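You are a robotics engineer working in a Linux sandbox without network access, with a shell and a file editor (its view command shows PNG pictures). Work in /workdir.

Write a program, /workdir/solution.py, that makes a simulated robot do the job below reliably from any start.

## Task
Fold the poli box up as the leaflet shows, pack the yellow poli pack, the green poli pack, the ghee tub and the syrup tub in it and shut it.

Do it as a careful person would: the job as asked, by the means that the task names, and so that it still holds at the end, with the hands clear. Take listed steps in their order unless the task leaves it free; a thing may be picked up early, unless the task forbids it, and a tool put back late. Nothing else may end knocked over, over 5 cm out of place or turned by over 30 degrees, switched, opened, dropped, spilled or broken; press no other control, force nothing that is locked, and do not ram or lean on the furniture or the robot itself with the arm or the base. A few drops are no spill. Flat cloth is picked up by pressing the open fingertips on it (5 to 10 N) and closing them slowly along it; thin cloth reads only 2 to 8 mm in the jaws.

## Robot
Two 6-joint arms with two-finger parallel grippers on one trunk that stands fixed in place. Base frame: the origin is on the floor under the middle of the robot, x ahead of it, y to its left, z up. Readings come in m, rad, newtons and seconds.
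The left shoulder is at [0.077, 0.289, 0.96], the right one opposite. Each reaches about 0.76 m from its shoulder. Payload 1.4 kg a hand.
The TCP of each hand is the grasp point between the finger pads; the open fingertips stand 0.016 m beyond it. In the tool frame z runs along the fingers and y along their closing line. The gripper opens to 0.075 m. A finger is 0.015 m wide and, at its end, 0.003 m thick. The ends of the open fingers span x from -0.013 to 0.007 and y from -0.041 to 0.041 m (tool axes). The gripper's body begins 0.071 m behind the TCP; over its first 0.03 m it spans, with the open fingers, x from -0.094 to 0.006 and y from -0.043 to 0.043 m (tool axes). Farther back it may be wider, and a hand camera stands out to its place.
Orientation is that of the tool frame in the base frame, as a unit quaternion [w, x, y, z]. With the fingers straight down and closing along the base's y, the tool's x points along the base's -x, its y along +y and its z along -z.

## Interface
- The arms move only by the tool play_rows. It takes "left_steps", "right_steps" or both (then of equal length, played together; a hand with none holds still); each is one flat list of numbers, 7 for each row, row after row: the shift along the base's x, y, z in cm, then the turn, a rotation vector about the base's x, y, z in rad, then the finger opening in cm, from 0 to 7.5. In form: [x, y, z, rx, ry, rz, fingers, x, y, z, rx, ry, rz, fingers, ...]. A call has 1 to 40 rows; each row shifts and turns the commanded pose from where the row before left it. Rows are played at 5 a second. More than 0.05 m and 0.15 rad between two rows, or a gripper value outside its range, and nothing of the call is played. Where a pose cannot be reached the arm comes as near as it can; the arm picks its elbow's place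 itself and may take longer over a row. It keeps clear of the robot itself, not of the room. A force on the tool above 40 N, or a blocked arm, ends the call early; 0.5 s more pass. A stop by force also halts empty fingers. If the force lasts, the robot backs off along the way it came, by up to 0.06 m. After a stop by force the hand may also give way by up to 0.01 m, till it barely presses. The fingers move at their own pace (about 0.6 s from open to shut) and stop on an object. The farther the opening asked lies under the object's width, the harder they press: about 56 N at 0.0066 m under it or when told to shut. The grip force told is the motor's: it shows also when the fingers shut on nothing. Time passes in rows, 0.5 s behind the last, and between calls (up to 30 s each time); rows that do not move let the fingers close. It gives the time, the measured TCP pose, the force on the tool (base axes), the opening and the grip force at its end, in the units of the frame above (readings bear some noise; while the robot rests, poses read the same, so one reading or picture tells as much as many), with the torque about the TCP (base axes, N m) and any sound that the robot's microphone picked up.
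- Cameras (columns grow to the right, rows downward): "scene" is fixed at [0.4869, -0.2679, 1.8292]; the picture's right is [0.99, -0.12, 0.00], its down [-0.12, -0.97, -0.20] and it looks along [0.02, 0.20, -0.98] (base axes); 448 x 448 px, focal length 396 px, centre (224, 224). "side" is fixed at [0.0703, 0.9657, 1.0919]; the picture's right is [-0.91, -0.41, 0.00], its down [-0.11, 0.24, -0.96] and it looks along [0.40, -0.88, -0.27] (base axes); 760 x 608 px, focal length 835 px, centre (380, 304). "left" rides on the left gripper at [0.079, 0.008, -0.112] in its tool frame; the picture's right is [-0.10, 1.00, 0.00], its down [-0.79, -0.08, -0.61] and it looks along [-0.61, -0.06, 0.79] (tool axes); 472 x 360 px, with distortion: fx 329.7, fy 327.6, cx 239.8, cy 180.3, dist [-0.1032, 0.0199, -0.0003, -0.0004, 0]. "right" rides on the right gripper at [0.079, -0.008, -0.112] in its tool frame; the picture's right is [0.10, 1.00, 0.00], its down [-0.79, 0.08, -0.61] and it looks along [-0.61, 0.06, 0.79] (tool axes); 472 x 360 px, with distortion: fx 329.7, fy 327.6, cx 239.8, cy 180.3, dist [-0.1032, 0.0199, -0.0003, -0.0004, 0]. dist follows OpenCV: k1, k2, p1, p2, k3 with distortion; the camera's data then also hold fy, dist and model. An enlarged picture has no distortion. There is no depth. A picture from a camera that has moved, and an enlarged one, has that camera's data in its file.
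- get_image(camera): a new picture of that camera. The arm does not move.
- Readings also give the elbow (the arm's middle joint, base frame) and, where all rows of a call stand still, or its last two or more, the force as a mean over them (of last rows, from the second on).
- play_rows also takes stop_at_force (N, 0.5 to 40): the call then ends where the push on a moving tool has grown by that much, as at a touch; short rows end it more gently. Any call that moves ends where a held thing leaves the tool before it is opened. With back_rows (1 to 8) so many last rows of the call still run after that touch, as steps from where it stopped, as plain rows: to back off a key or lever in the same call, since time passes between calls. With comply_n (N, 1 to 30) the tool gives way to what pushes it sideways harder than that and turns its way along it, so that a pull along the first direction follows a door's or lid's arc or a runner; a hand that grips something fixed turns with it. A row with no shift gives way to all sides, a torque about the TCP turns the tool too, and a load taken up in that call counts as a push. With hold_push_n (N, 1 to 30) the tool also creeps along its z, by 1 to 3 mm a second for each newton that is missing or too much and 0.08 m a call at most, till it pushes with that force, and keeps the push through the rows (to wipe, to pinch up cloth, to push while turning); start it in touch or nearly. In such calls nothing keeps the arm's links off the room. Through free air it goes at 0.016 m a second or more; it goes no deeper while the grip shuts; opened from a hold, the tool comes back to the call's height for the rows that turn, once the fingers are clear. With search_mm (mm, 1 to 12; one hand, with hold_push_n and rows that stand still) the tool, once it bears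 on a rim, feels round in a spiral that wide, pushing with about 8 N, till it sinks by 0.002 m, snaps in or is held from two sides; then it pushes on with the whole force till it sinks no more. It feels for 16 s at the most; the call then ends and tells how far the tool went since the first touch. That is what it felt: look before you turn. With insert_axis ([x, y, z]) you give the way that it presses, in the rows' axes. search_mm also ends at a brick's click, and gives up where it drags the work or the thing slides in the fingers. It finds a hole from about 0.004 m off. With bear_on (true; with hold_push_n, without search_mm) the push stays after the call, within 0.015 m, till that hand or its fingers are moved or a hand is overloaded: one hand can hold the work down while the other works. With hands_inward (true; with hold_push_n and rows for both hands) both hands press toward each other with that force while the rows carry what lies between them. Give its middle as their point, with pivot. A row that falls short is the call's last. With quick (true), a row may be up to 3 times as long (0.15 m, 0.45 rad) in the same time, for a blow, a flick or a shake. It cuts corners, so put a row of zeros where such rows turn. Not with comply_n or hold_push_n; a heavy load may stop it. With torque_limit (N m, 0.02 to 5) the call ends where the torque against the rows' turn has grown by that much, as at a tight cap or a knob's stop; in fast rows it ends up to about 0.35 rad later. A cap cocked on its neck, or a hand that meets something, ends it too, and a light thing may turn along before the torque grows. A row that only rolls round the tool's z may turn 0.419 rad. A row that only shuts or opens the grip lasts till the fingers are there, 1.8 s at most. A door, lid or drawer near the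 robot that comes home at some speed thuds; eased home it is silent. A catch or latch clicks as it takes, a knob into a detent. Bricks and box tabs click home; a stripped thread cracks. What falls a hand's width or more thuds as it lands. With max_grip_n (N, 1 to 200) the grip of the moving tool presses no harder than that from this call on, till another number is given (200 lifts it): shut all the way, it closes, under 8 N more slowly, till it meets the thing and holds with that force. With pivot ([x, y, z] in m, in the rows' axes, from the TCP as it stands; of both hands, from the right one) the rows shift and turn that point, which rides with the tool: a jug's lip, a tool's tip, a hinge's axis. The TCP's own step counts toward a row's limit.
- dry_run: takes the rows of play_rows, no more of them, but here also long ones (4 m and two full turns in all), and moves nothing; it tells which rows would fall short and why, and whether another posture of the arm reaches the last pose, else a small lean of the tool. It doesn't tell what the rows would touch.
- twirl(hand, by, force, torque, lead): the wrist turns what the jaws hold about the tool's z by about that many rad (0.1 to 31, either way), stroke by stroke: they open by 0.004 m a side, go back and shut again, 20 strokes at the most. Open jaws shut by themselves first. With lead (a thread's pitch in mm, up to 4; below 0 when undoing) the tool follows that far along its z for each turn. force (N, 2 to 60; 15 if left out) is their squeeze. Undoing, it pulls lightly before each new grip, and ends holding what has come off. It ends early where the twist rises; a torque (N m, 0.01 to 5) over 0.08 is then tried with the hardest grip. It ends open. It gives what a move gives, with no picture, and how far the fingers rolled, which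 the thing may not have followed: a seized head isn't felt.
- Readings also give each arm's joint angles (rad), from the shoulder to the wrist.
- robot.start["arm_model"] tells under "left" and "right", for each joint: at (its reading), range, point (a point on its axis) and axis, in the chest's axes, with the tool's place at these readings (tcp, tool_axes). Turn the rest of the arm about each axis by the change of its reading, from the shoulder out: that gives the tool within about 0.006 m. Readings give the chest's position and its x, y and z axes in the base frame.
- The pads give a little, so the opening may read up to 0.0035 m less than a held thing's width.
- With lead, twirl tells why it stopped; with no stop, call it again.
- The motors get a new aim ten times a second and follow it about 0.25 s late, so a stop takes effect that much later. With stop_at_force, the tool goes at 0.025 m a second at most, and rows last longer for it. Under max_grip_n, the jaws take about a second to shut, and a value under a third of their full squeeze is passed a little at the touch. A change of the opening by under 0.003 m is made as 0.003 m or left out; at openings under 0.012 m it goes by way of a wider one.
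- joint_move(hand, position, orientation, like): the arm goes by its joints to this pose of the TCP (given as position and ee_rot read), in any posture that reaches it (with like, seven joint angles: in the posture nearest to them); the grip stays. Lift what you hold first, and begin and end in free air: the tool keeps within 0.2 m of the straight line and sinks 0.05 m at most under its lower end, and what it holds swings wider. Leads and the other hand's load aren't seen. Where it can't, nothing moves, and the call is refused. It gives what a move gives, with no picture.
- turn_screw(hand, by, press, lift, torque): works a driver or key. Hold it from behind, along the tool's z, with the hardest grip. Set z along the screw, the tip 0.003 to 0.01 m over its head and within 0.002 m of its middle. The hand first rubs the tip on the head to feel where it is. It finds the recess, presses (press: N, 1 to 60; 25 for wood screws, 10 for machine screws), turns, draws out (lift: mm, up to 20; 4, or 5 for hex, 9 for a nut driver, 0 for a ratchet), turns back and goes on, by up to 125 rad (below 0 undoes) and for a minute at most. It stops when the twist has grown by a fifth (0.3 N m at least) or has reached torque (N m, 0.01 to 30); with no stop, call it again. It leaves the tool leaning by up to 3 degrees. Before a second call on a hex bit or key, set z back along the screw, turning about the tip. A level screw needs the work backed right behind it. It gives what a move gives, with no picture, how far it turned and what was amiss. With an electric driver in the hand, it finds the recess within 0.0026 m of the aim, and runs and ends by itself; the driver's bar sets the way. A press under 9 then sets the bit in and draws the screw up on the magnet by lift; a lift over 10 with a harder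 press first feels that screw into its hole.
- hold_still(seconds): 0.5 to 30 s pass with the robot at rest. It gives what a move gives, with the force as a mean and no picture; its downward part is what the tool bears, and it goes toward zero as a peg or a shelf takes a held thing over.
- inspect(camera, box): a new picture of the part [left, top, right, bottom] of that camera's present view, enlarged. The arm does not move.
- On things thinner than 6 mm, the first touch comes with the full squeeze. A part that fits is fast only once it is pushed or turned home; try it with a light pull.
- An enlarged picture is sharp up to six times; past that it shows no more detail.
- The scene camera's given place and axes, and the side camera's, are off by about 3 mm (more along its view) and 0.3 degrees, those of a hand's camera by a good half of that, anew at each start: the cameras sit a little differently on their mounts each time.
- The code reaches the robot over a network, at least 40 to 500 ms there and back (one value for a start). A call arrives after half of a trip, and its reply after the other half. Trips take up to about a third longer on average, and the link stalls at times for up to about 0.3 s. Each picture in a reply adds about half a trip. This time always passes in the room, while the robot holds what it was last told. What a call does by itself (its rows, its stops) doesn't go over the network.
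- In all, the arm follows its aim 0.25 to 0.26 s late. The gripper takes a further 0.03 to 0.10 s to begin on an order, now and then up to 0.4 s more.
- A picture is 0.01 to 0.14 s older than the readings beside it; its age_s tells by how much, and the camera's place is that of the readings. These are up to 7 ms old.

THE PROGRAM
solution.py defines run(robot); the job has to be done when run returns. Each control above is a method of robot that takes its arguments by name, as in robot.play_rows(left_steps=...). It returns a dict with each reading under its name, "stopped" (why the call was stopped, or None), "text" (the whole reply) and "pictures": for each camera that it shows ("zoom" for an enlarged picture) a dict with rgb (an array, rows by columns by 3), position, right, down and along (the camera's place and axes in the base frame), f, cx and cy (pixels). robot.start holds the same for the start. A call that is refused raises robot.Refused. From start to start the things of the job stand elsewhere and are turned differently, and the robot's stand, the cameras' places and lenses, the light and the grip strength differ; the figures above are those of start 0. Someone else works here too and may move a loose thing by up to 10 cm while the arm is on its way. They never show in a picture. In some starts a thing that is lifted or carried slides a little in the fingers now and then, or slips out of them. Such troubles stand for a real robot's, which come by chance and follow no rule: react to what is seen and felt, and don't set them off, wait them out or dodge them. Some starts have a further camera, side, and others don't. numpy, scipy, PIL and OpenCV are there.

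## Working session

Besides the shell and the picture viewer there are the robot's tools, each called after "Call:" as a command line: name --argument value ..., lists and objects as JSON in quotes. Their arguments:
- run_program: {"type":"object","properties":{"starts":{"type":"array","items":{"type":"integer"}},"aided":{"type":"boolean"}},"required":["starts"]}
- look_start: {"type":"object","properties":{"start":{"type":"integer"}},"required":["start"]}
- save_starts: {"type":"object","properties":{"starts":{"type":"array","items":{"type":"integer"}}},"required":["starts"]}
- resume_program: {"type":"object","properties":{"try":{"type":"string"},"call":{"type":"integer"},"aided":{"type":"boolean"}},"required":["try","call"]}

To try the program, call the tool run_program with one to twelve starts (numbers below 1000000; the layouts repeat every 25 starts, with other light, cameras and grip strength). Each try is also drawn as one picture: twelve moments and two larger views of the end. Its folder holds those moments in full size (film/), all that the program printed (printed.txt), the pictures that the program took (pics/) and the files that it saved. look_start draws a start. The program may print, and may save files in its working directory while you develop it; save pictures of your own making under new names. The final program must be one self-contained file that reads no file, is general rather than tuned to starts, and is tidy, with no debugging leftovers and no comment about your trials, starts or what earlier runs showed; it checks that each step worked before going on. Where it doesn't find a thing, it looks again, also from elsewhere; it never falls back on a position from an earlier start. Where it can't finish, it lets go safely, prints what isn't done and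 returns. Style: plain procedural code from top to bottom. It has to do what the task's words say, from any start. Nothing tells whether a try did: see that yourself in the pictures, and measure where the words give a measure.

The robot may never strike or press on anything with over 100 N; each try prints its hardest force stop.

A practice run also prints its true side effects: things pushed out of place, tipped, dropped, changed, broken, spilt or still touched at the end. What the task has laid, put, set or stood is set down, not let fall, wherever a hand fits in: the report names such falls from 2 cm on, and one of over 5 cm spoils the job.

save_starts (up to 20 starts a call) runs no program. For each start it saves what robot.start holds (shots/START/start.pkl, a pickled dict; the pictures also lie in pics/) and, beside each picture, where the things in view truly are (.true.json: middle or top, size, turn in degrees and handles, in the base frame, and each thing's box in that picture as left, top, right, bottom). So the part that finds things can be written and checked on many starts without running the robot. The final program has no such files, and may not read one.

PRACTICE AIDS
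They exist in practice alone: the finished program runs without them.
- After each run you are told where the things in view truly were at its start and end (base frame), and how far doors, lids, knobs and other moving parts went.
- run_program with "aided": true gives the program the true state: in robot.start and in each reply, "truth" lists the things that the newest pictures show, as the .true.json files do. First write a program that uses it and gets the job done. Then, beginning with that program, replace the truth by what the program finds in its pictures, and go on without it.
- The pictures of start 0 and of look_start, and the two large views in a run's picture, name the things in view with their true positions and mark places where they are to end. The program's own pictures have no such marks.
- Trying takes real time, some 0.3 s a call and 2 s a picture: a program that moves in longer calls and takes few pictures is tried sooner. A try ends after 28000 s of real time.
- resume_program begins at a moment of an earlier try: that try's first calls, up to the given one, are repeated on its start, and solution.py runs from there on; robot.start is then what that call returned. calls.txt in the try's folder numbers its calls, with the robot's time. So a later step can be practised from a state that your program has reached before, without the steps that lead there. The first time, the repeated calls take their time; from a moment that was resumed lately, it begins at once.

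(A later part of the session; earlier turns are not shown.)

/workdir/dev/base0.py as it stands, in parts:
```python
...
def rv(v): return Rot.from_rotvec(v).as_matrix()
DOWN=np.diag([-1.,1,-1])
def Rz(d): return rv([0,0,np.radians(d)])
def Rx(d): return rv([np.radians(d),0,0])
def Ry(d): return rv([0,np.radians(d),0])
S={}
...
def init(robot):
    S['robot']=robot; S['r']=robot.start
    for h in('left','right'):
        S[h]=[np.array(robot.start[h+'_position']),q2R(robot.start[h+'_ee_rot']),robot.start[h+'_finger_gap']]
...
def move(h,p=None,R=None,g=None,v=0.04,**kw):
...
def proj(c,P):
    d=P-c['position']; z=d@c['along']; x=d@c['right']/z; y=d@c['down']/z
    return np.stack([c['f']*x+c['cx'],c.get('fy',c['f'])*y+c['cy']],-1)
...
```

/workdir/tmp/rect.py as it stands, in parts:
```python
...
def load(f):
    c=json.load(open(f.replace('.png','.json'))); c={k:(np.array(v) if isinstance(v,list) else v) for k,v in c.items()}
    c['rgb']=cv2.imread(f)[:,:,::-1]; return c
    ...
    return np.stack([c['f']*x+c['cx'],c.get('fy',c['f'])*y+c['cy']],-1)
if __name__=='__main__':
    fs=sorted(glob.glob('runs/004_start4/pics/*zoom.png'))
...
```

Call:
run_program --starts '[0]'

```text
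start 0: the program ran to its end; ended at 40 s after 32 calls; force stops 0; side effects: none; picture: runs/005_start0/film.png
truly, at the start (base frame, m): poli box middle [0.373, 0.09, 0.741], turned 49.0 degrees; poli pack middle [0.678, -0.099, 0.757], turned -55.0 degrees; poli box inside top [0.372, 0.091, 0.743], turned 49.0 degrees; poli pack middle [0.612, -0.145, 0.757], turned -55.0 degrees; ghee tub middle [0.516, -0.156, 0.759], turned -55.0 degrees; syrup tub middle [0.568, -0.23, 0.759], turned -55.0 degrees; poli box back wall middle [0.282, 0.17, 0.741], turned to -0.0 degrees (shut 90.0, open 0.0); poli box left side middle [0.297, 0.003, 0.741], turned to 0.0 degrees (shut 90.0, open 0.0); poli box left back ear middle [0.207, 0.082, 0.741], turned to 0.0 degrees (shut 90.0, open 0.0); poli box right side middle [0.449, 0.178, 0.741], turned to 0.0 degrees (shut 90.0, open 0.0); poli box right back ear middle [0.358, 0.256, 0.741], turned to 0.0 degrees (shut 90.0, open 0.0); poli box front wall middle [0.464, 0.011, 0.741], turned to -0.0 degrees (shut 90.0, open 0.0); poli box left front ear middle [0.39, -0.077, 0.741], turned to -0.0 degrees (shut 90.0, open 0.0); poli box lid middle [0.195, 0.245, 0.741], turned to 0.0 degrees (shut 90.0, open 0.0); poli box wall top middle [0.485, -0.007, 0.741], turned to -0.0 degrees (shut 90.0, open 0.0); poli box left lid wing middle [0.123, 0.168, 0.741], turned to 0.0 degrees (shut 90.0, open 0.0)
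truly, at the end (base frame, m): poli box middle [0.373, 0.09, 0.741], turned 49.0 degrees; poli pack middle [0.678, -0.099, 0.757], turned -55.0 degrees; poli box inside top [0.372, 0.091, 0.743], turned 49.0 degrees; poli pack middle [0.612, -0.145, 0.757], turned -55.0 degrees; ghee tub middle [0.516, -0.156, 0.759], turned -55.0 degrees; syrup tub middle [0.568, -0.23, 0.759], turned -55.0 degrees; poli box back wall middle [0.282, 0.17, 0.741], turned to -0.0 degrees (shut 90.0, open 0.0); poli box right side middle [0.449, 0.178, 0.741], turned to 0.0 degrees (shut 90.0, open 0.0); poli box right back ear middle [0.358, 0.256, 0.741], turned to 0.0 degrees (shut 90.0, open 0.0); poli box left side middle [0.297, 0.003, 0.741], turned to 0.0 degrees (shut 90.0, open 0.0); poli box left back ear middle [0.207, 0.082, 0.741], turned to 0.0 degrees (shut 90.0, open 0.0); poli box front wall middle [0.464, 0.011, 0.741], turned to -0.0 degrees (shut 90.0, open 0.0); poli box right front ear middle [0.542, 0.097, 0.741], turned to -0.0 degrees (shut 90.0, open 0.0); poli box lid middle [0.195, 0.245, 0.741], turned to 0.0 degrees (shut 90.0, open 0.0); poli box wall top middle [0.485, -0.007, 0.741], turned to -0.0 degrees (shut 90.0, open 0.0); poli box right lid wing middle [0.262, 0.327, 0.741], turned to 0.0 degrees (shut 90.0, open 0.0)
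truly, parts that move: poli box back wall turns from 90 (shut) to 0 (open) degrees: -0 at the start, -0 to -0 on the way, -0 at the end; poli box left side turns from 90 (shut) to 0 (open) degrees: 0 at the start, 0 to 0 on the way, 0 at the end; poli box left back ear turns from 90 (shut) to 0 (open) degrees: 0 at the start, 0 to 0 on the way, 0 at the end; poli box right side turns from 90 (shut) to 0 (open) degrees: 0 at the start, 0 to 0 on the way, 0 at the end; poli box right back ear turns from 90 (shut) to 0 (open) degrees: 0 at the start, 0 to 0 on the way, 0 at the end; poli box front wall turns from 90 (shut) to 0 (open) degrees: -0 at the start, -0 to -0 on the way, -0 at the end; poli box left front ear turns from 90 (shut) to 0 (open) degrees: -0 at the start, -0 to -0 on the way, -0 at the end; poli box lid turns from 90 (shut) to 0 (open) degrees: 0 at the start, 0 to 0 on the way, 0 at the end
err mm [-0.5  0.8  0.8] deg [-0.2 -0.2  0.3] F [-6.7, 3.6, -0.4] None
yaw t 26.1 cmd [0.36 0.15 0.86] err mm [-0.5 -0.8 -1.7] deg [ 0.   0.2 -0.5] F [2.9, -1.0, 0.1] None
left hand would fall short: row 1 (row 1: joint 4 at its end (1 is at the shoulder); short by 0.214 m and 0.0 rad; no clear posture reaches the last pose from here)
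touch t 29.4 cmd [0.36 0.15 0.74] err mm [ -1.8  -0.3 116.4] deg [ 0.2  0.4 62.8] F [0.2, 0.0, -0.6] stopped in row 2 (left hand): the force on the tool changed by as much as was asked; the commanded pose now lies on the row's line, as far along as the tool got
t: 29.4
left_position: [0.3582, 0.1497, 0.8564]
left_ee_rot: [-0.003, -0.521, 0.854, 0.002]
left_wrist_force: [0.2, 0.0, -0.6]
left_moment: [0.03, 0.0, -0.05]
left_finger_gap: 0.0
left_finger_force: 39.6
left_joint angles: [0.335, 0.358, 0.0, 1.908, 0.883, 1.569, 1.431]
left_elbow: [0.1659, 0.263, 1.2069]
right_position: [0.2853, -0.1727, 1.0157]
right_ee_rot: [-0.001, 0.0, 1.0, 0.003]
right_wrist_force: [-0.8, -0.2, 0.1]
right_moment: [0.0, 0.03, 0.0]
right_finger_gap: 0.0751
right_finger_force: 0.2
right_joint angles: [0.438, 0.105, 0.0, 1.574, 1.461, 1.564, 0.436]
right_elbow: [0.1031, -0.2799, 1.2232]
left joints allow a turn about the tool's z of: [3.665, -0.524]
chest position: [-0.0001, 0.0001, 0.9601]
chest axes: [[1.0, 0.0, 0.0], [0.0, 1.0, 0.0], [0.0, 0.0, 1.0]]
stopped in row 2 (left hand): the force on the tool changed by as much as was asked; the commanded pose now lies on the row's line, as far along as the tool got
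zero t 30.6 cmd [0.36 0.15 0.74] err mm [ -1.6  -0.4 116.3] deg [ 0.2  0.2 62.4] F [-0.1, -0.1, -0.3] None
zero t 31.8 cmd [0.36 0.15 0.74] err mm [ -1.6  -0.4 116.3] deg [ 0.2  0.2 62.4] F [-0.4, 0.1, 0.3] None
zero t 32.9 cmd [0.36 0.15 0.74] err mm [ -1.6  -0.4 116.3] deg [ 0.2  0.2 62.4] F [-0.8, -1.0, -0.2] None
-4z t 34.1 cmd [0.36  0.15  0.736] err mm [  1.   -1.2 119.3] deg [-0.2 -0.1 62.4] F [-0.9, -0.4, 0.9] None
-4z t 35.2 cmd [0.36  0.15  0.732] err mm [  1.1  -0.9 120.1] deg [-0.4 -0.2 62.4] F [-0.2, -0.9, 1.3] None
-4z t 36.4 cmd [0.36  0.15  0.728] err mm [  0.6  -1.  120.1] deg [-0.2 -0.1 62.4] F [0.6, 0.0, -0.1] None
-4z t 37.5 cmd [0.36  0.15  0.724] err mm [  0.8  -0.6 119.8] deg [-0.4 -0.2 62.4] F [0.4, -0.4, 1.7] None
-4z t 38.7 cmd [0.36 0.15 0.72] err mm [  0.4  -0.7 120.3] deg [-0.2 -0.1 62.4] F [-0.2, -0.5, 0.8] None
up t 40.0 cmd [0.36 0.15 0.77] err mm [ -2.3  -1.1 115. ] deg [ 0.2  0.2 62.2] F [-3.5, 0.9, -1.8] None
```

```bash
cd /workdir; grep -v '^\(left\|right\|chest\|t:\)' runs/005_start0/printed.txt | cut -c1-600 | head -24; ls runs/005_start0/pics | grep png | tr '\n' ' '; cat > tmp/mont.py <<'E'
import sys,cv2,numpy as np
def mont(fs,cols,out='/workdir/tmp/a.png',w=None):
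    ims=[cv2.imread(f) if isinstance(f,str) else f for f in fs]
    w=w or min(760,1500//cols)
    ims=[cv2.resize(i,(w,int(i.shape[0]*w/i.shape[1])),interpolation=cv2.INTER_AREA) for i in ims]
    h=max(i.shape[0] for i in ims)
    ims=[np.pad(i,((0,h-i.shape[0]),(0,0),(0,0))) for i in ims]
    for i,f in zip(ims,fs):
        if isinstance(f,str): cv2.putText(i,f.split('/')[-1][:-4],(3,14),0,.5,(0,255,255))
    while len(ims)%cols: ims.append(ims[0]*0)
    im=np.vstack([np.hstack(ims[a:a+cols]) for a in range(0,len(ims),cols)])
    im=(255*(im/255.)**0.65).astype(np.uint8)
    cv2.imwrite(out,im)
if __name__=='__main__': mont(sys.argv[2:],int(sys.argv[1]))
E
python3 tmp/mont.py 2 runs/005_start0/pics/*zoom.png
```

```text
 t 1.4 cmd [0.36 0.15 0.86] err mm [-0.2 -1.4  2.2] deg [ 0.2 -0.3  0.1] F [0.7, -1.9, 0.6] None
dict_keys(['stopped', 'text', 't', 'left_position', 'left_ee_rot', 'left_wrist_force', 'left_moment', 'left_finger_gap', 'left_finger_force', 'left_joint angles', 'left_elbow', 'right_position', 'right_ee_rot', 'right_wrist_force', 'right_moment', 'right_finger_gap', 'right_finger_force', 'right_joint angles', 'right_elbow', "left joints allow a turn about the tool's z of", 'chest position', 'chest axes', 'pictures']) dict_keys([])
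zero t 2.6 cmd [0.36 0.15 0.86] err mm [-0.3 -1.4  2.3] deg [ 0.2 -0.3  0.1] F [-1.2, -0.7, 0.6] None
zero t 3.7 cmd [0.36 0.15 0.86] err mm [-0.4 -1.4  2.3] deg [ 0.2 -0.3  0.1] F [0.4, -0.7, 1.3] None
zero t 4.9 cmd [0.36 0.15 0.86] err mm [-0.4 -1.4  2.2] deg [ 0.2 -0.3  0.1] F [0.5, -0.3, 0.0] None
+2mm t 6.2 cmd [0.362 0.15  0.86 ] err mm [-2.4 -0.2  0.5] deg [0.1 0.1 0.2] F [-5.0, 0.7, -0.8] None
+2mm t 7.3 cmd [0.364 0.15  0.86 ] err mm [-1.9 -0.4 -0.7] deg [0.1 0.  0.2] F [-6.4, 1.6, -0.6] None
+2mm t 8.5 cmd [0.366 0.15  0.86 ] err mm [-0.8 -0.3 -0.1] deg [ 0.  -0.2  0.2] F [-2.2, 1.3, -0.3] None
+2mm t 9.7 cmd [0.368 0.15  0.86 ] err mm [-1.2 -0.2 -0.1] deg [ 0.  -0.2  0.2] F [-5.2, 2.2, -1.6] None
-2mm t 10.9 cmd [0.366 0.15  0.86 ] err mm [ 1.  -0.6  0. ] deg [ 0.  -0.3  0.1] F [0.1, -0.9, 0.8] None
-2mm t 12.0 cmd [0.364 0.15  0.86 ] err mm [ 1.1  0.  -1.1] deg [0.1 0.  0.1] F [2.4, -0.4, -0.6] None
-2mm t 13.2 cmd [0.362 0.15  0.86 ] err mm [-0.1  0.7 -1.8] deg [0.2 0.3 0. ] F [2.9, -1.3, 0.0] None
-2mm t 14.4 cmd [0.36 0.15 0.86] err mm [ 0.3  1.1 -1.3] deg [0.2 0.3 0. ] F [1.7, 0.0, 0.8] None
yaw t 16.1 cmd [0.36 0.15 0.86] err mm [0.2 0.1 0.1] deg [-0.  -0.1  0.2] F [0.0, 0.7, 0.0] None
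yaw t 20.2 cmd [0.36 0.15 0.86] err mm [-0.7 -0.5 -1.4] deg [ 0.   0.6 -0.3] F [-0.2, -0.7, -0.6] None
yaw t 23.2 cmd [0.36 0.15 0.86] err mm [-0.5  0.8  0.8] deg [-0.2 -0.2  0.3] F [-6.7, 3.6, -0.4] None
yaw t 26.1 cmd [0.36 0.15 0.86] err mm [-0.5 -0.8 -1.7] deg [ 0.   0.2 -0.5] F [2.9, -1.0, 0.1] None
touch t 29.4 cmd [0.36 0.15 0.74] err mm [ -1.8  -0.3 116.4] deg [ 0.2  0.4 62.8] F [0.2, 0.0, -0.6] stopped in row 2 (left hand): the force on the tool changed by as much as was asked; the commanded pose now lies on the row's line, as far along as the tool got
stopped in row 2 (left hand): the force on the tool changed by as much as was asked; the commanded pose now lies on the row's line, as far along as the tool got
zero t 30.6 cmd [0.36 0.15 0.74] err mm [ -1.6  -0.4 116.3] deg [ 0.2  0.2 62.4] F [-0.1, -0.1, -0.3] None
zero t 31.8 cmd [0.36 0.15 0.74] err mm [ -1.6  -0.4 116.3] deg [ 0.2  0.2 62.4] F [-0.4, 0.1, 0.3] None
zero t 32.9 cmd [0.36 0.15 0.74] err mm [ -1.6  -0.4 116.3] deg [ 0.2  0.2 62.4] F [-0.8, -1.0, -0.2] None
-4z t 34.1 cmd [0.36  0.15  0.736] err mm [  1.   -1.2 119.3] deg [-0.2 -0.1 62.4] F [-0.9, -0.4, 0.9] None
-4z t 35.2 cmd [0.36  0.15  0.732] err mm [  1.1  -0.9 120.1] deg [-0.4 -0.2 62.4] F [-0.2, -0.9, 1.3] None
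000_left.png 000_right.png 000_scene.png 000_side.png 016_zoom.png 019_zoom.png 021_zoom.png 024_zoom.png 025_left.png 
```

View /workdir/tmp/a.png

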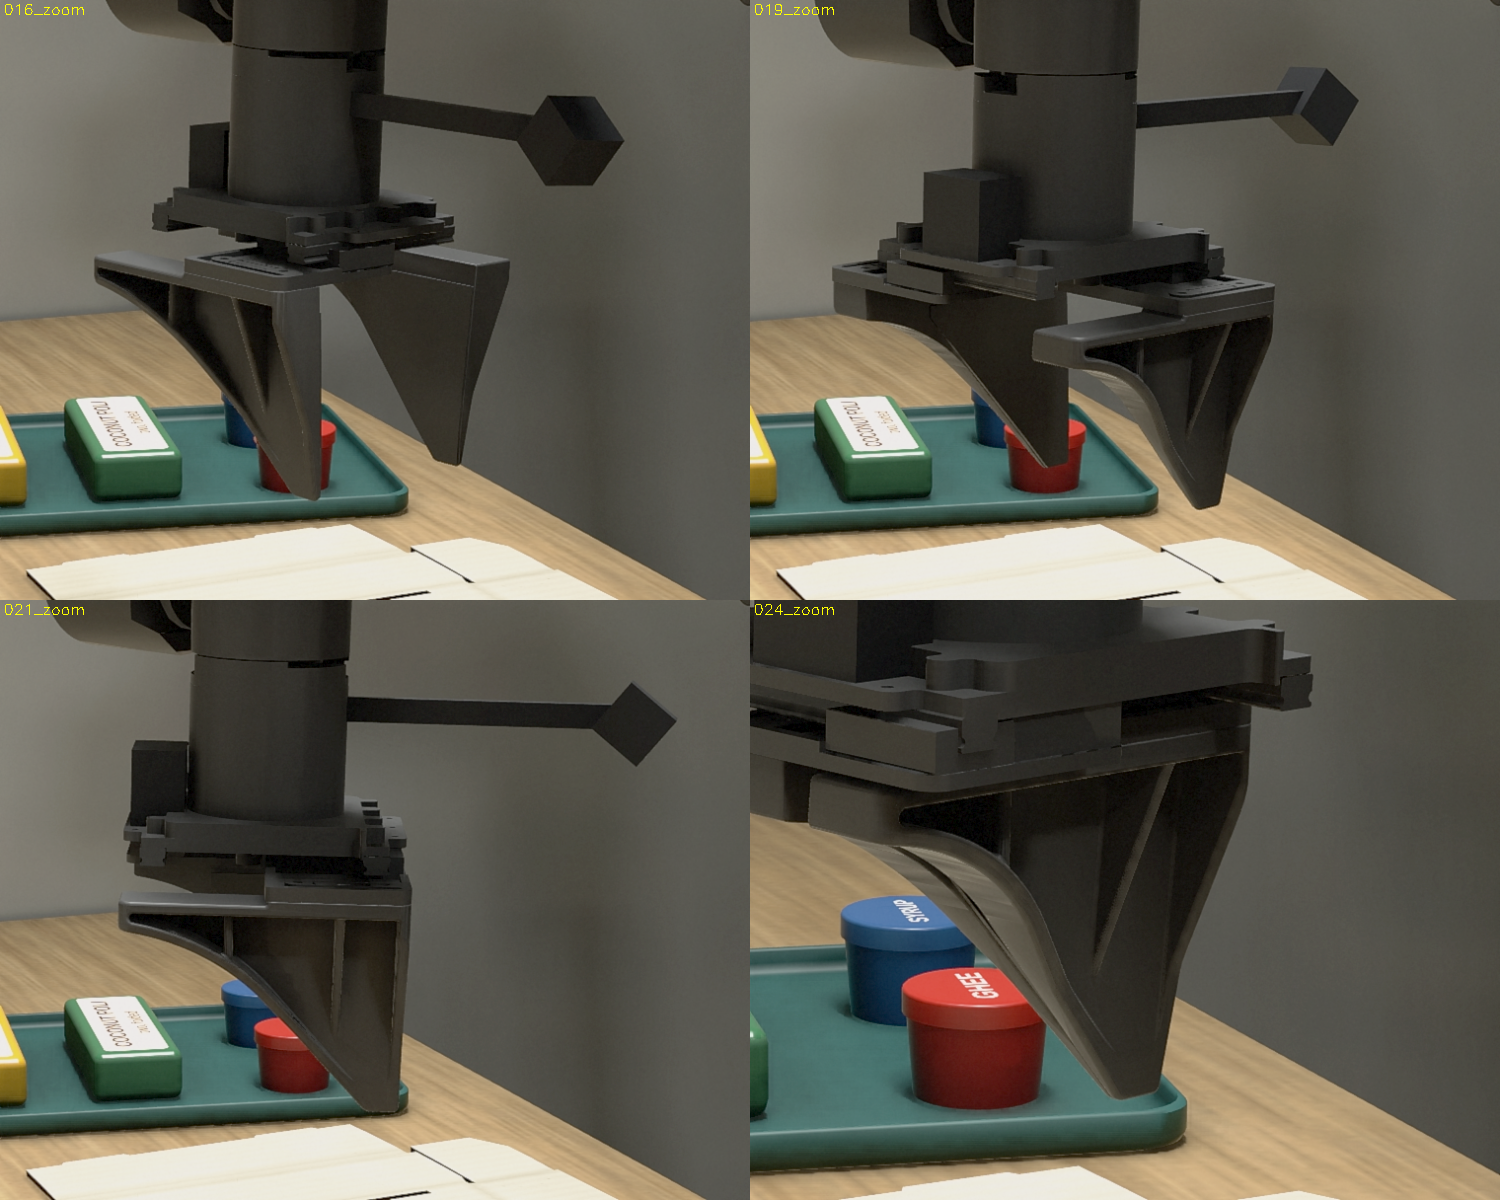

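```bash
cd /workdir
cat > dev/kin.py <<'E'
def fk(model,q):
    R=np.eye(3); t=np.zeros(3); pts=[]; axs=[]
    for j in (0,1,3,4,5,6):
        a=np.array(model['axis'][j]); a=a/np.linalg.norm(a); p=np.array(model['point'][j])
        pts.append(R@p+t); axs.append(R@a)
        M=rv(a*(q[j]-model['at'][j]))
        t=R@(p-M@p)+t; R=R@M
    c=np.array([0,0,0.96])
    return R@np.array(model['tcp'])+t+c, R@np.array(model['tool_axes']).T, np.array(pts)+c, np.array(axs)
def ik(model,p,R,q0,it=40):
    q=np.array(q0,float); J6=[0,1,3,4,5,6]; rg=np.array(model['range'])
    for i in range(it):
        p1,R1,pts,axs=fk(model,q)
        e=np.r_[p-p1,0.2*Rot.from_matrix(R@R1.T).as_rotvec()]
        if np.abs(e).max()<2e-4: break
        J=np.vstack([np.cross(axs,p1-pts).T,0.2*axs.T])
        d=J.T@np.linalg.solve(J@J.T+1e-4*np.eye(6),e)
        q[J6]+=d*min(1,0.4/np.abs(d).max())
        q=np.clip(q,rg[:,0],rg[:,1])
    return q,np.linalg.norm(e)
E
cat dev/base0.py dev/kin.py > solution.py; cat >> solution.py <<'E'
def run(robot):
    init(robot)
    b=[t for t in robot.start['truth'] if t['name']=='poli box'][0]
    c=np.array(b['centre']); rng=np.random.default_rng(1); data=[]
    for h,o in (('left','right'),('right','left')):
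        s=1 if h=='left' else -1
        move(o,S[o][0]+[0,0,0.03]); move(o,[0.25,-0.42*s,1.05],DOWN)
        m=robot.start['arm_model'][h]; q=np.array(S['r'][h+'_joint angles']); n=0
        az=np.degrees(np.arctan2(c[1]-0.3*s,c[0]-0.06))
        while n<14:
            R=Rz(az)@Ry(rng.uniform(-45,15))@Rx(rng.uniform(-30,30))@Rz(rng.uniform(-90,90))@DOWN
            p=c+[rng.uniform(-.07,.05),rng.uniform(-.07,.07),rng.uniform(0.08,0.16)]
            look=R@np.array([-0.4,0,0.9]); cam=p+R@np.array([.079,0,-.112]); hit=cam+look*(0.743-cam[2])/look[2]
            if look[2]>-0.6 or np.linalg.norm(hit-c)>0.08 or cam[0]<0.22: continue
            q1,e=ik(m,p,R,q)
            if e>1e-3 or abs(q1[6])>1.8 or abs(q1[4])>1.45 or q1[3]<0.3: continue
            if Rot.from_matrix(R@S[h][1].T).magnitude()>2.0: continue
            move(h,p,R,0.075); r=robot.get_image(camera=h); q=q1; n+=1
            data.append((h,dict(S['r']),r['pictures'][h]))
        move(h,S[h][0]+[0,0,0.08]); move(h,[0.3,0.2*s,1.0],DOWN)
    pickle.dump((robot.start,data),open('cal.pkl','wb'))
E
```

```text
(no output)
```

Call:
run_program --starts '[0,21]' --aided true

```text
start 0: the program ran to its end; ended at 98 s after 64 calls; force stops 0; side effects: none; picture: runs/006_start0/film.png
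truly, at the start (base frame, m): poli box middle [0.373, 0.09, 0.741], turned 49.0 degrees; poli pack middle [0.678, -0.099, 0.757], turned -55.0 degrees; poli box inside top [0.372, 0.091, 0.743], turned 49.0 degrees; poli pack middle [0.612, -0.145, 0.757], turned -55.0 degrees; ghee tub middle [0.516, -0.156, 0.759], turned -55.0 degrees; syrup tub middle [0.568, -0.23, 0.759], turned -55.0 degrees; poli box back wall middle [0.282, 0.17, 0.741], turned to -0.0 degrees (shut 90.0, open 0.0); poli box left side middle [0.297, 0.003, 0.741], turned to 0.0 degrees (shut 90.0, open 0.0); poli box left back ear middle [0.207, 0.082, 0.741], turned to 0.0 degrees (shut 90.0, open 0.0); poli box right side middle [0.449, 0.178, 0.741], turned to 0.0 degrees (shut 90.0, open 0.0); poli box right back ear middle [0.358, 0.256, 0.741], turned to 0.0 degrees (shut 90.0, open 0.0); poli box front wall middle [0.464, 0.011, 0.741], turned to -0.0 degrees (shut 90.0, open 0.0); poli box left front ear middle [0.39, -0.077, 0.741], turned to -0.0 degrees (shut 90.0, open 0.0); poli box lid middle [0.195, 0.245, 0.741], turned to 0.0 degrees (shut 90.0, open 0.0); poli box wall top middle [0.485, -0.007, 0.741], turned to -0.0 degrees (shut 90.0, open 0.0); poli box left lid wing middle [0.123, 0.168, 0.741], turned to 0.0 degrees (shut 90.0, open 0.0)
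truly, at the end (base frame, m): poli box middle [0.373, 0.09, 0.741], turned 49.0 degrees; poli pack middle [0.678, -0.099, 0.757], turned -55.0 degrees; poli box inside top [0.372, 0.091, 0.743], turned 49.0 degrees; poli pack middle [0.612, -0.145, 0.757], turned -55.0 degrees; ghee tub middle [0.516, -0.156, 0.759], turned -55.0 degrees; syrup tub middle [0.568, -0.23, 0.759], turned -55.0 degrees; poli box left front ear middle [0.39, -0.077, 0.741], turned to -0.0 degrees (shut 90.0, open 0.0); poli box left side middle [0.297, 0.003, 0.741], turned to 0.0 degrees (shut 90.0, open 0.0); poli box front wall middle [0.464, 0.011, 0.741], turned to -0.0 degrees (shut 90.0, open 0.0); poli box wall top middle [0.485, -0.007, 0.741], turned to -0.0 degrees (shut 90.0, open 0.0); poli box right lid wing middle [0.262, 0.327, 0.741], turned to 0.0 degrees (shut 90.0, open 0.0); poli box inner wall middle [0.505, -0.025, 0.741], turned to 0.0 degrees (shut 90.0, open 0.0); poli box right back ear middle [0.358, 0.256, 0.741], turned to 0.0 degrees (shut 90.0, open 0.0); poli box lid middle [0.195, 0.245, 0.741], turned to 0.0 degrees (shut 90.0, open 0.0); poli box back wall middle [0.282, 0.17, 0.741], turned to -0.0 degrees (shut 90.0, open 0.0); poli box left back ear middle [0.207, 0.082, 0.741], turned to 0.0 degrees (shut 90.0, open 0.0)
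truly, parts that move: poli box back wall turns from 90 (shut) to 0 (open) degrees: -0 at the start, -0 to -0 on the way, -0 at the end; poli box left side turns from 90 (shut) to 0 (open) degrees: 0 at the start, 0 to 0 on the way, 0 at the end; poli box left back ear turns from 90 (shut) to 0 (open) degrees: 0 at the start, 0 to 0 on the way, 0 at the end; poli box right side turns from 90 (shut) to 0 (open) degrees: 0 at the start, 0 to 0 on the way, 0 at the end; poli box right back ear turns from 90 (shut) to 0 (open) degrees: 0 at the start, 0 to 0 on the way, 0 at the end; poli box front wall turns from 90 (shut) to 0 (open) degrees: -0 at the start, -0 to -0 on the way, -0 at the end; poli box left front ear turns from 90 (shut) to 0 (open) degrees: -0 at the start, -0 to -0 on the way, -0 at the end; poli box lid turns from 90 (shut) to 0 (open) degrees: 0 at the start, 0 to 0 on the way, 0 at the end

start 21: the program ran to its end; ended at 78 s after 64 calls; force stops 0; side effects: none; picture: runs/006_start21/film.png
truly, at the start (base frame, m): poli box middle [0.387, 0.096, 0.741], turned 49.0 degrees; poli pack middle [0.577, -0.236, 0.757], turned 149.0 degrees; poli box inside top [0.386, 0.097, 0.743], turned 49.0 degrees; poli pack middle [0.619, -0.168, 0.757], turned 149.0 degrees; ghee tub middle [0.702, -0.118, 0.759], turned 149.0 degrees; syrup tub middle [0.625, -0.072, 0.759], turned 149.0 degrees; poli box left side middle [0.311, 0.009, 0.741], turned to 0.0 degrees (shut 90.0, open 0.0); poli box left back ear middle [0.221, 0.089, 0.741], turned to 0.0 degrees (shut 90.0, open 0.0); poli box back wall middle [0.296, 0.176, 0.741], turned to -0.0 degrees (shut 90.0, open 0.0); poli box left front ear middle [0.403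, -0.072, 0.741], turned to -0.0 degrees (shut 90.0, open 0.0); poli box front wall middle [0.478, 0.016, 0.741], turned to -0.0 degrees (shut 90.0, open 0.0); poli box right side middle [0.463, 0.183, 0.741], turned to 0.0 degrees (shut 90.0, open 0.0); poli box wall top middle [0.499, -0.002, 0.741], turned to -0.0 degrees (shut 90.0, open 0.0); poli box right back ear middle [0.373, 0.262, 0.741], turned to 0.0 degrees (shut 90.0, open 0.0); poli box lid middle [0.21, 0.252, 0.741], turned to 0.0 degrees (shut 90.0, open 0.0); poli box left lid wing middle [0.137, 0.174, 0.741], turned to 0.0 degrees (shut 90.0, open 0.0)
truly, at the end (base frame, m): poli box middle [0.387, 0.096, 0.741], turned 49.0 degrees; poli pack middle [0.577, -0.236, 0.757], turned 149.0 degrees; poli box inside top [0.386, 0.097, 0.743], turned 49.0 degrees; poli pack middle [0.619, -0.168, 0.757], turned 149.0 degrees; ghee tub middle [0.702, -0.118, 0.759], turned 149.0 degrees; syrup tub middle [0.625, -0.072, 0.759], turned 149.0 degrees; poli box left front ear middle [0.403, -0.072, 0.741], turned to -0.0 degrees (shut 90.0, open 0.0); poli box left side middle [0.311, 0.009, 0.741], turned to 0.0 degrees (shut 90.0, open 0.0); poli box right lid wing middle [0.277, 0.334, 0.741], turned to 0.0 degrees (shut 90.0, open 0.0); poli box lid middle [0.21, 0.252, 0.741], turned to 0.0 degrees (shut 90.0, open 0.0); poli box right back ear middle [0.373, 0.262, 0.741], turned to 0.0 degrees (shut 90.0, open 0.0); poli box back wall middle [0.296, 0.176, 0.741], turned to -0.0 degrees (shut 90.0, open 0.0); poli box lid flap middle [0.126, 0.325, 0.741], turned to 0.0 degrees (shut 90.0, open 0.0); poli box left lid wing middle [0.137, 0.174, 0.741], turned to 0.0 degrees (shut 90.0, open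 0.0); poli box left back ear middle [0.221, 0.089, 0.741], turned to 0.0 degrees (shut 90.0, open 0.0); poli box right side middle [0.463, 0.183, 0.741], turned to 0.0 degrees (shut 90.0, open 0.0)
truly, parts that move: poli box left side turns from 90 (shut) to 0 (open) degrees: 0 at the start, 0 to 0 on the way, 0 at the end; poli box left back ear turns from 90 (shut) to 0 (open) degrees: 0 at the start, 0 to 0 on the way, 0 at the end; poli box back wall turns from 90 (shut) to 0 (open) degrees: -0 at the start, -0 to -0 on the way, -0 at the end; poli box left front ear turns from 90 (shut) to 0 (open) degrees: -0 at the start, -0 to -0 on the way, -0 at the end; poli box front wall turns from 90 (shut) to 0 (open) degrees: -0 at the start, -0 to -0 on the way, -0 at the end; poli box right side turns from 90 (shut) to 0 (open) degrees: 0 at the start, 0 to 0 on the way, 0 at the end; poli box wall top turns from 90 (shut) to 0 (open) degrees: -0 at the start, -0 to -0 on the way, -0 at the end; poli box right back ear turns from 90 (shut) to 0 (open) degrees: 0 at the start, 0 to 0 on the way, 0 at the end
```

```bash
cd /workdir; ls runs/006_start0; cat > dev/outline.py <<'E'
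HALF=[(0,-198),(32.5,-198),(34,-201),(66,-201),(67.5,-198),(85.8,-198),(89,-146),(92.9,-146),(92.9,-101),(91.5,-95),(94.8,-94),(94.8,-153),(127.5,-153),(137.7,-133),(137.7,-94),(139.6,-94),(139.6,94),(137.7,94),(137.7,128.5),(127.5,148.3),(94.8,148.3),(94.8,94),(91.5,95),(91.5,145),(87.5,145),(87.5,151),(95,153),(103,158.5),(111,167),(119,179.5),(127,195),(127,305.4),(87.5,321),(87.5,328),(82,328),(70.6,367.5),(0,367.5)]
OUT=np.array(HALF+[(-x,y) for x,y in HALF[::-1]][1:-1])/1000
E
cat > tmp/ov.py <<'E'
import sys,pickle,numpy as np,cv2
sys.path.insert(0,'tmp'); from rect import proj; from mont import mont
exec(open('dev/outline.py').read())
st,data=pickle.load(open('runs/006_start0/cal.pkl','rb'))
a=np.radians(48.8);c0=np.array([0.373,0.090,0.743])
P=c0+OUT[:,:1]*np.array([np.cos(a),np.sin(a),0])+OUT[:,1:]*np.array([-np.sin(a),np.cos(a),0])
P=np.concatenate([np.linspace(P[i-1],P[i],20) for i in range(len(P))])
ims=[]
for h,r,c in data[:6]+data[14:20]:
    im=c['rgb'][:,:,::-1].copy()
    for u in proj(c,P[((P-c['position'])@c['along'])>0.03]):
        if abs(u).max()<600: cv2.circle(im,(int(u[0]),int(u[1])),1,(0,0,255),-1)
    ims.append(im)
mont(ims,4)
E
python3 tmp/ov.py
```

```text
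cal.pkl
calls.txt
film
film.png
pics
printed.txt
solution.py
```

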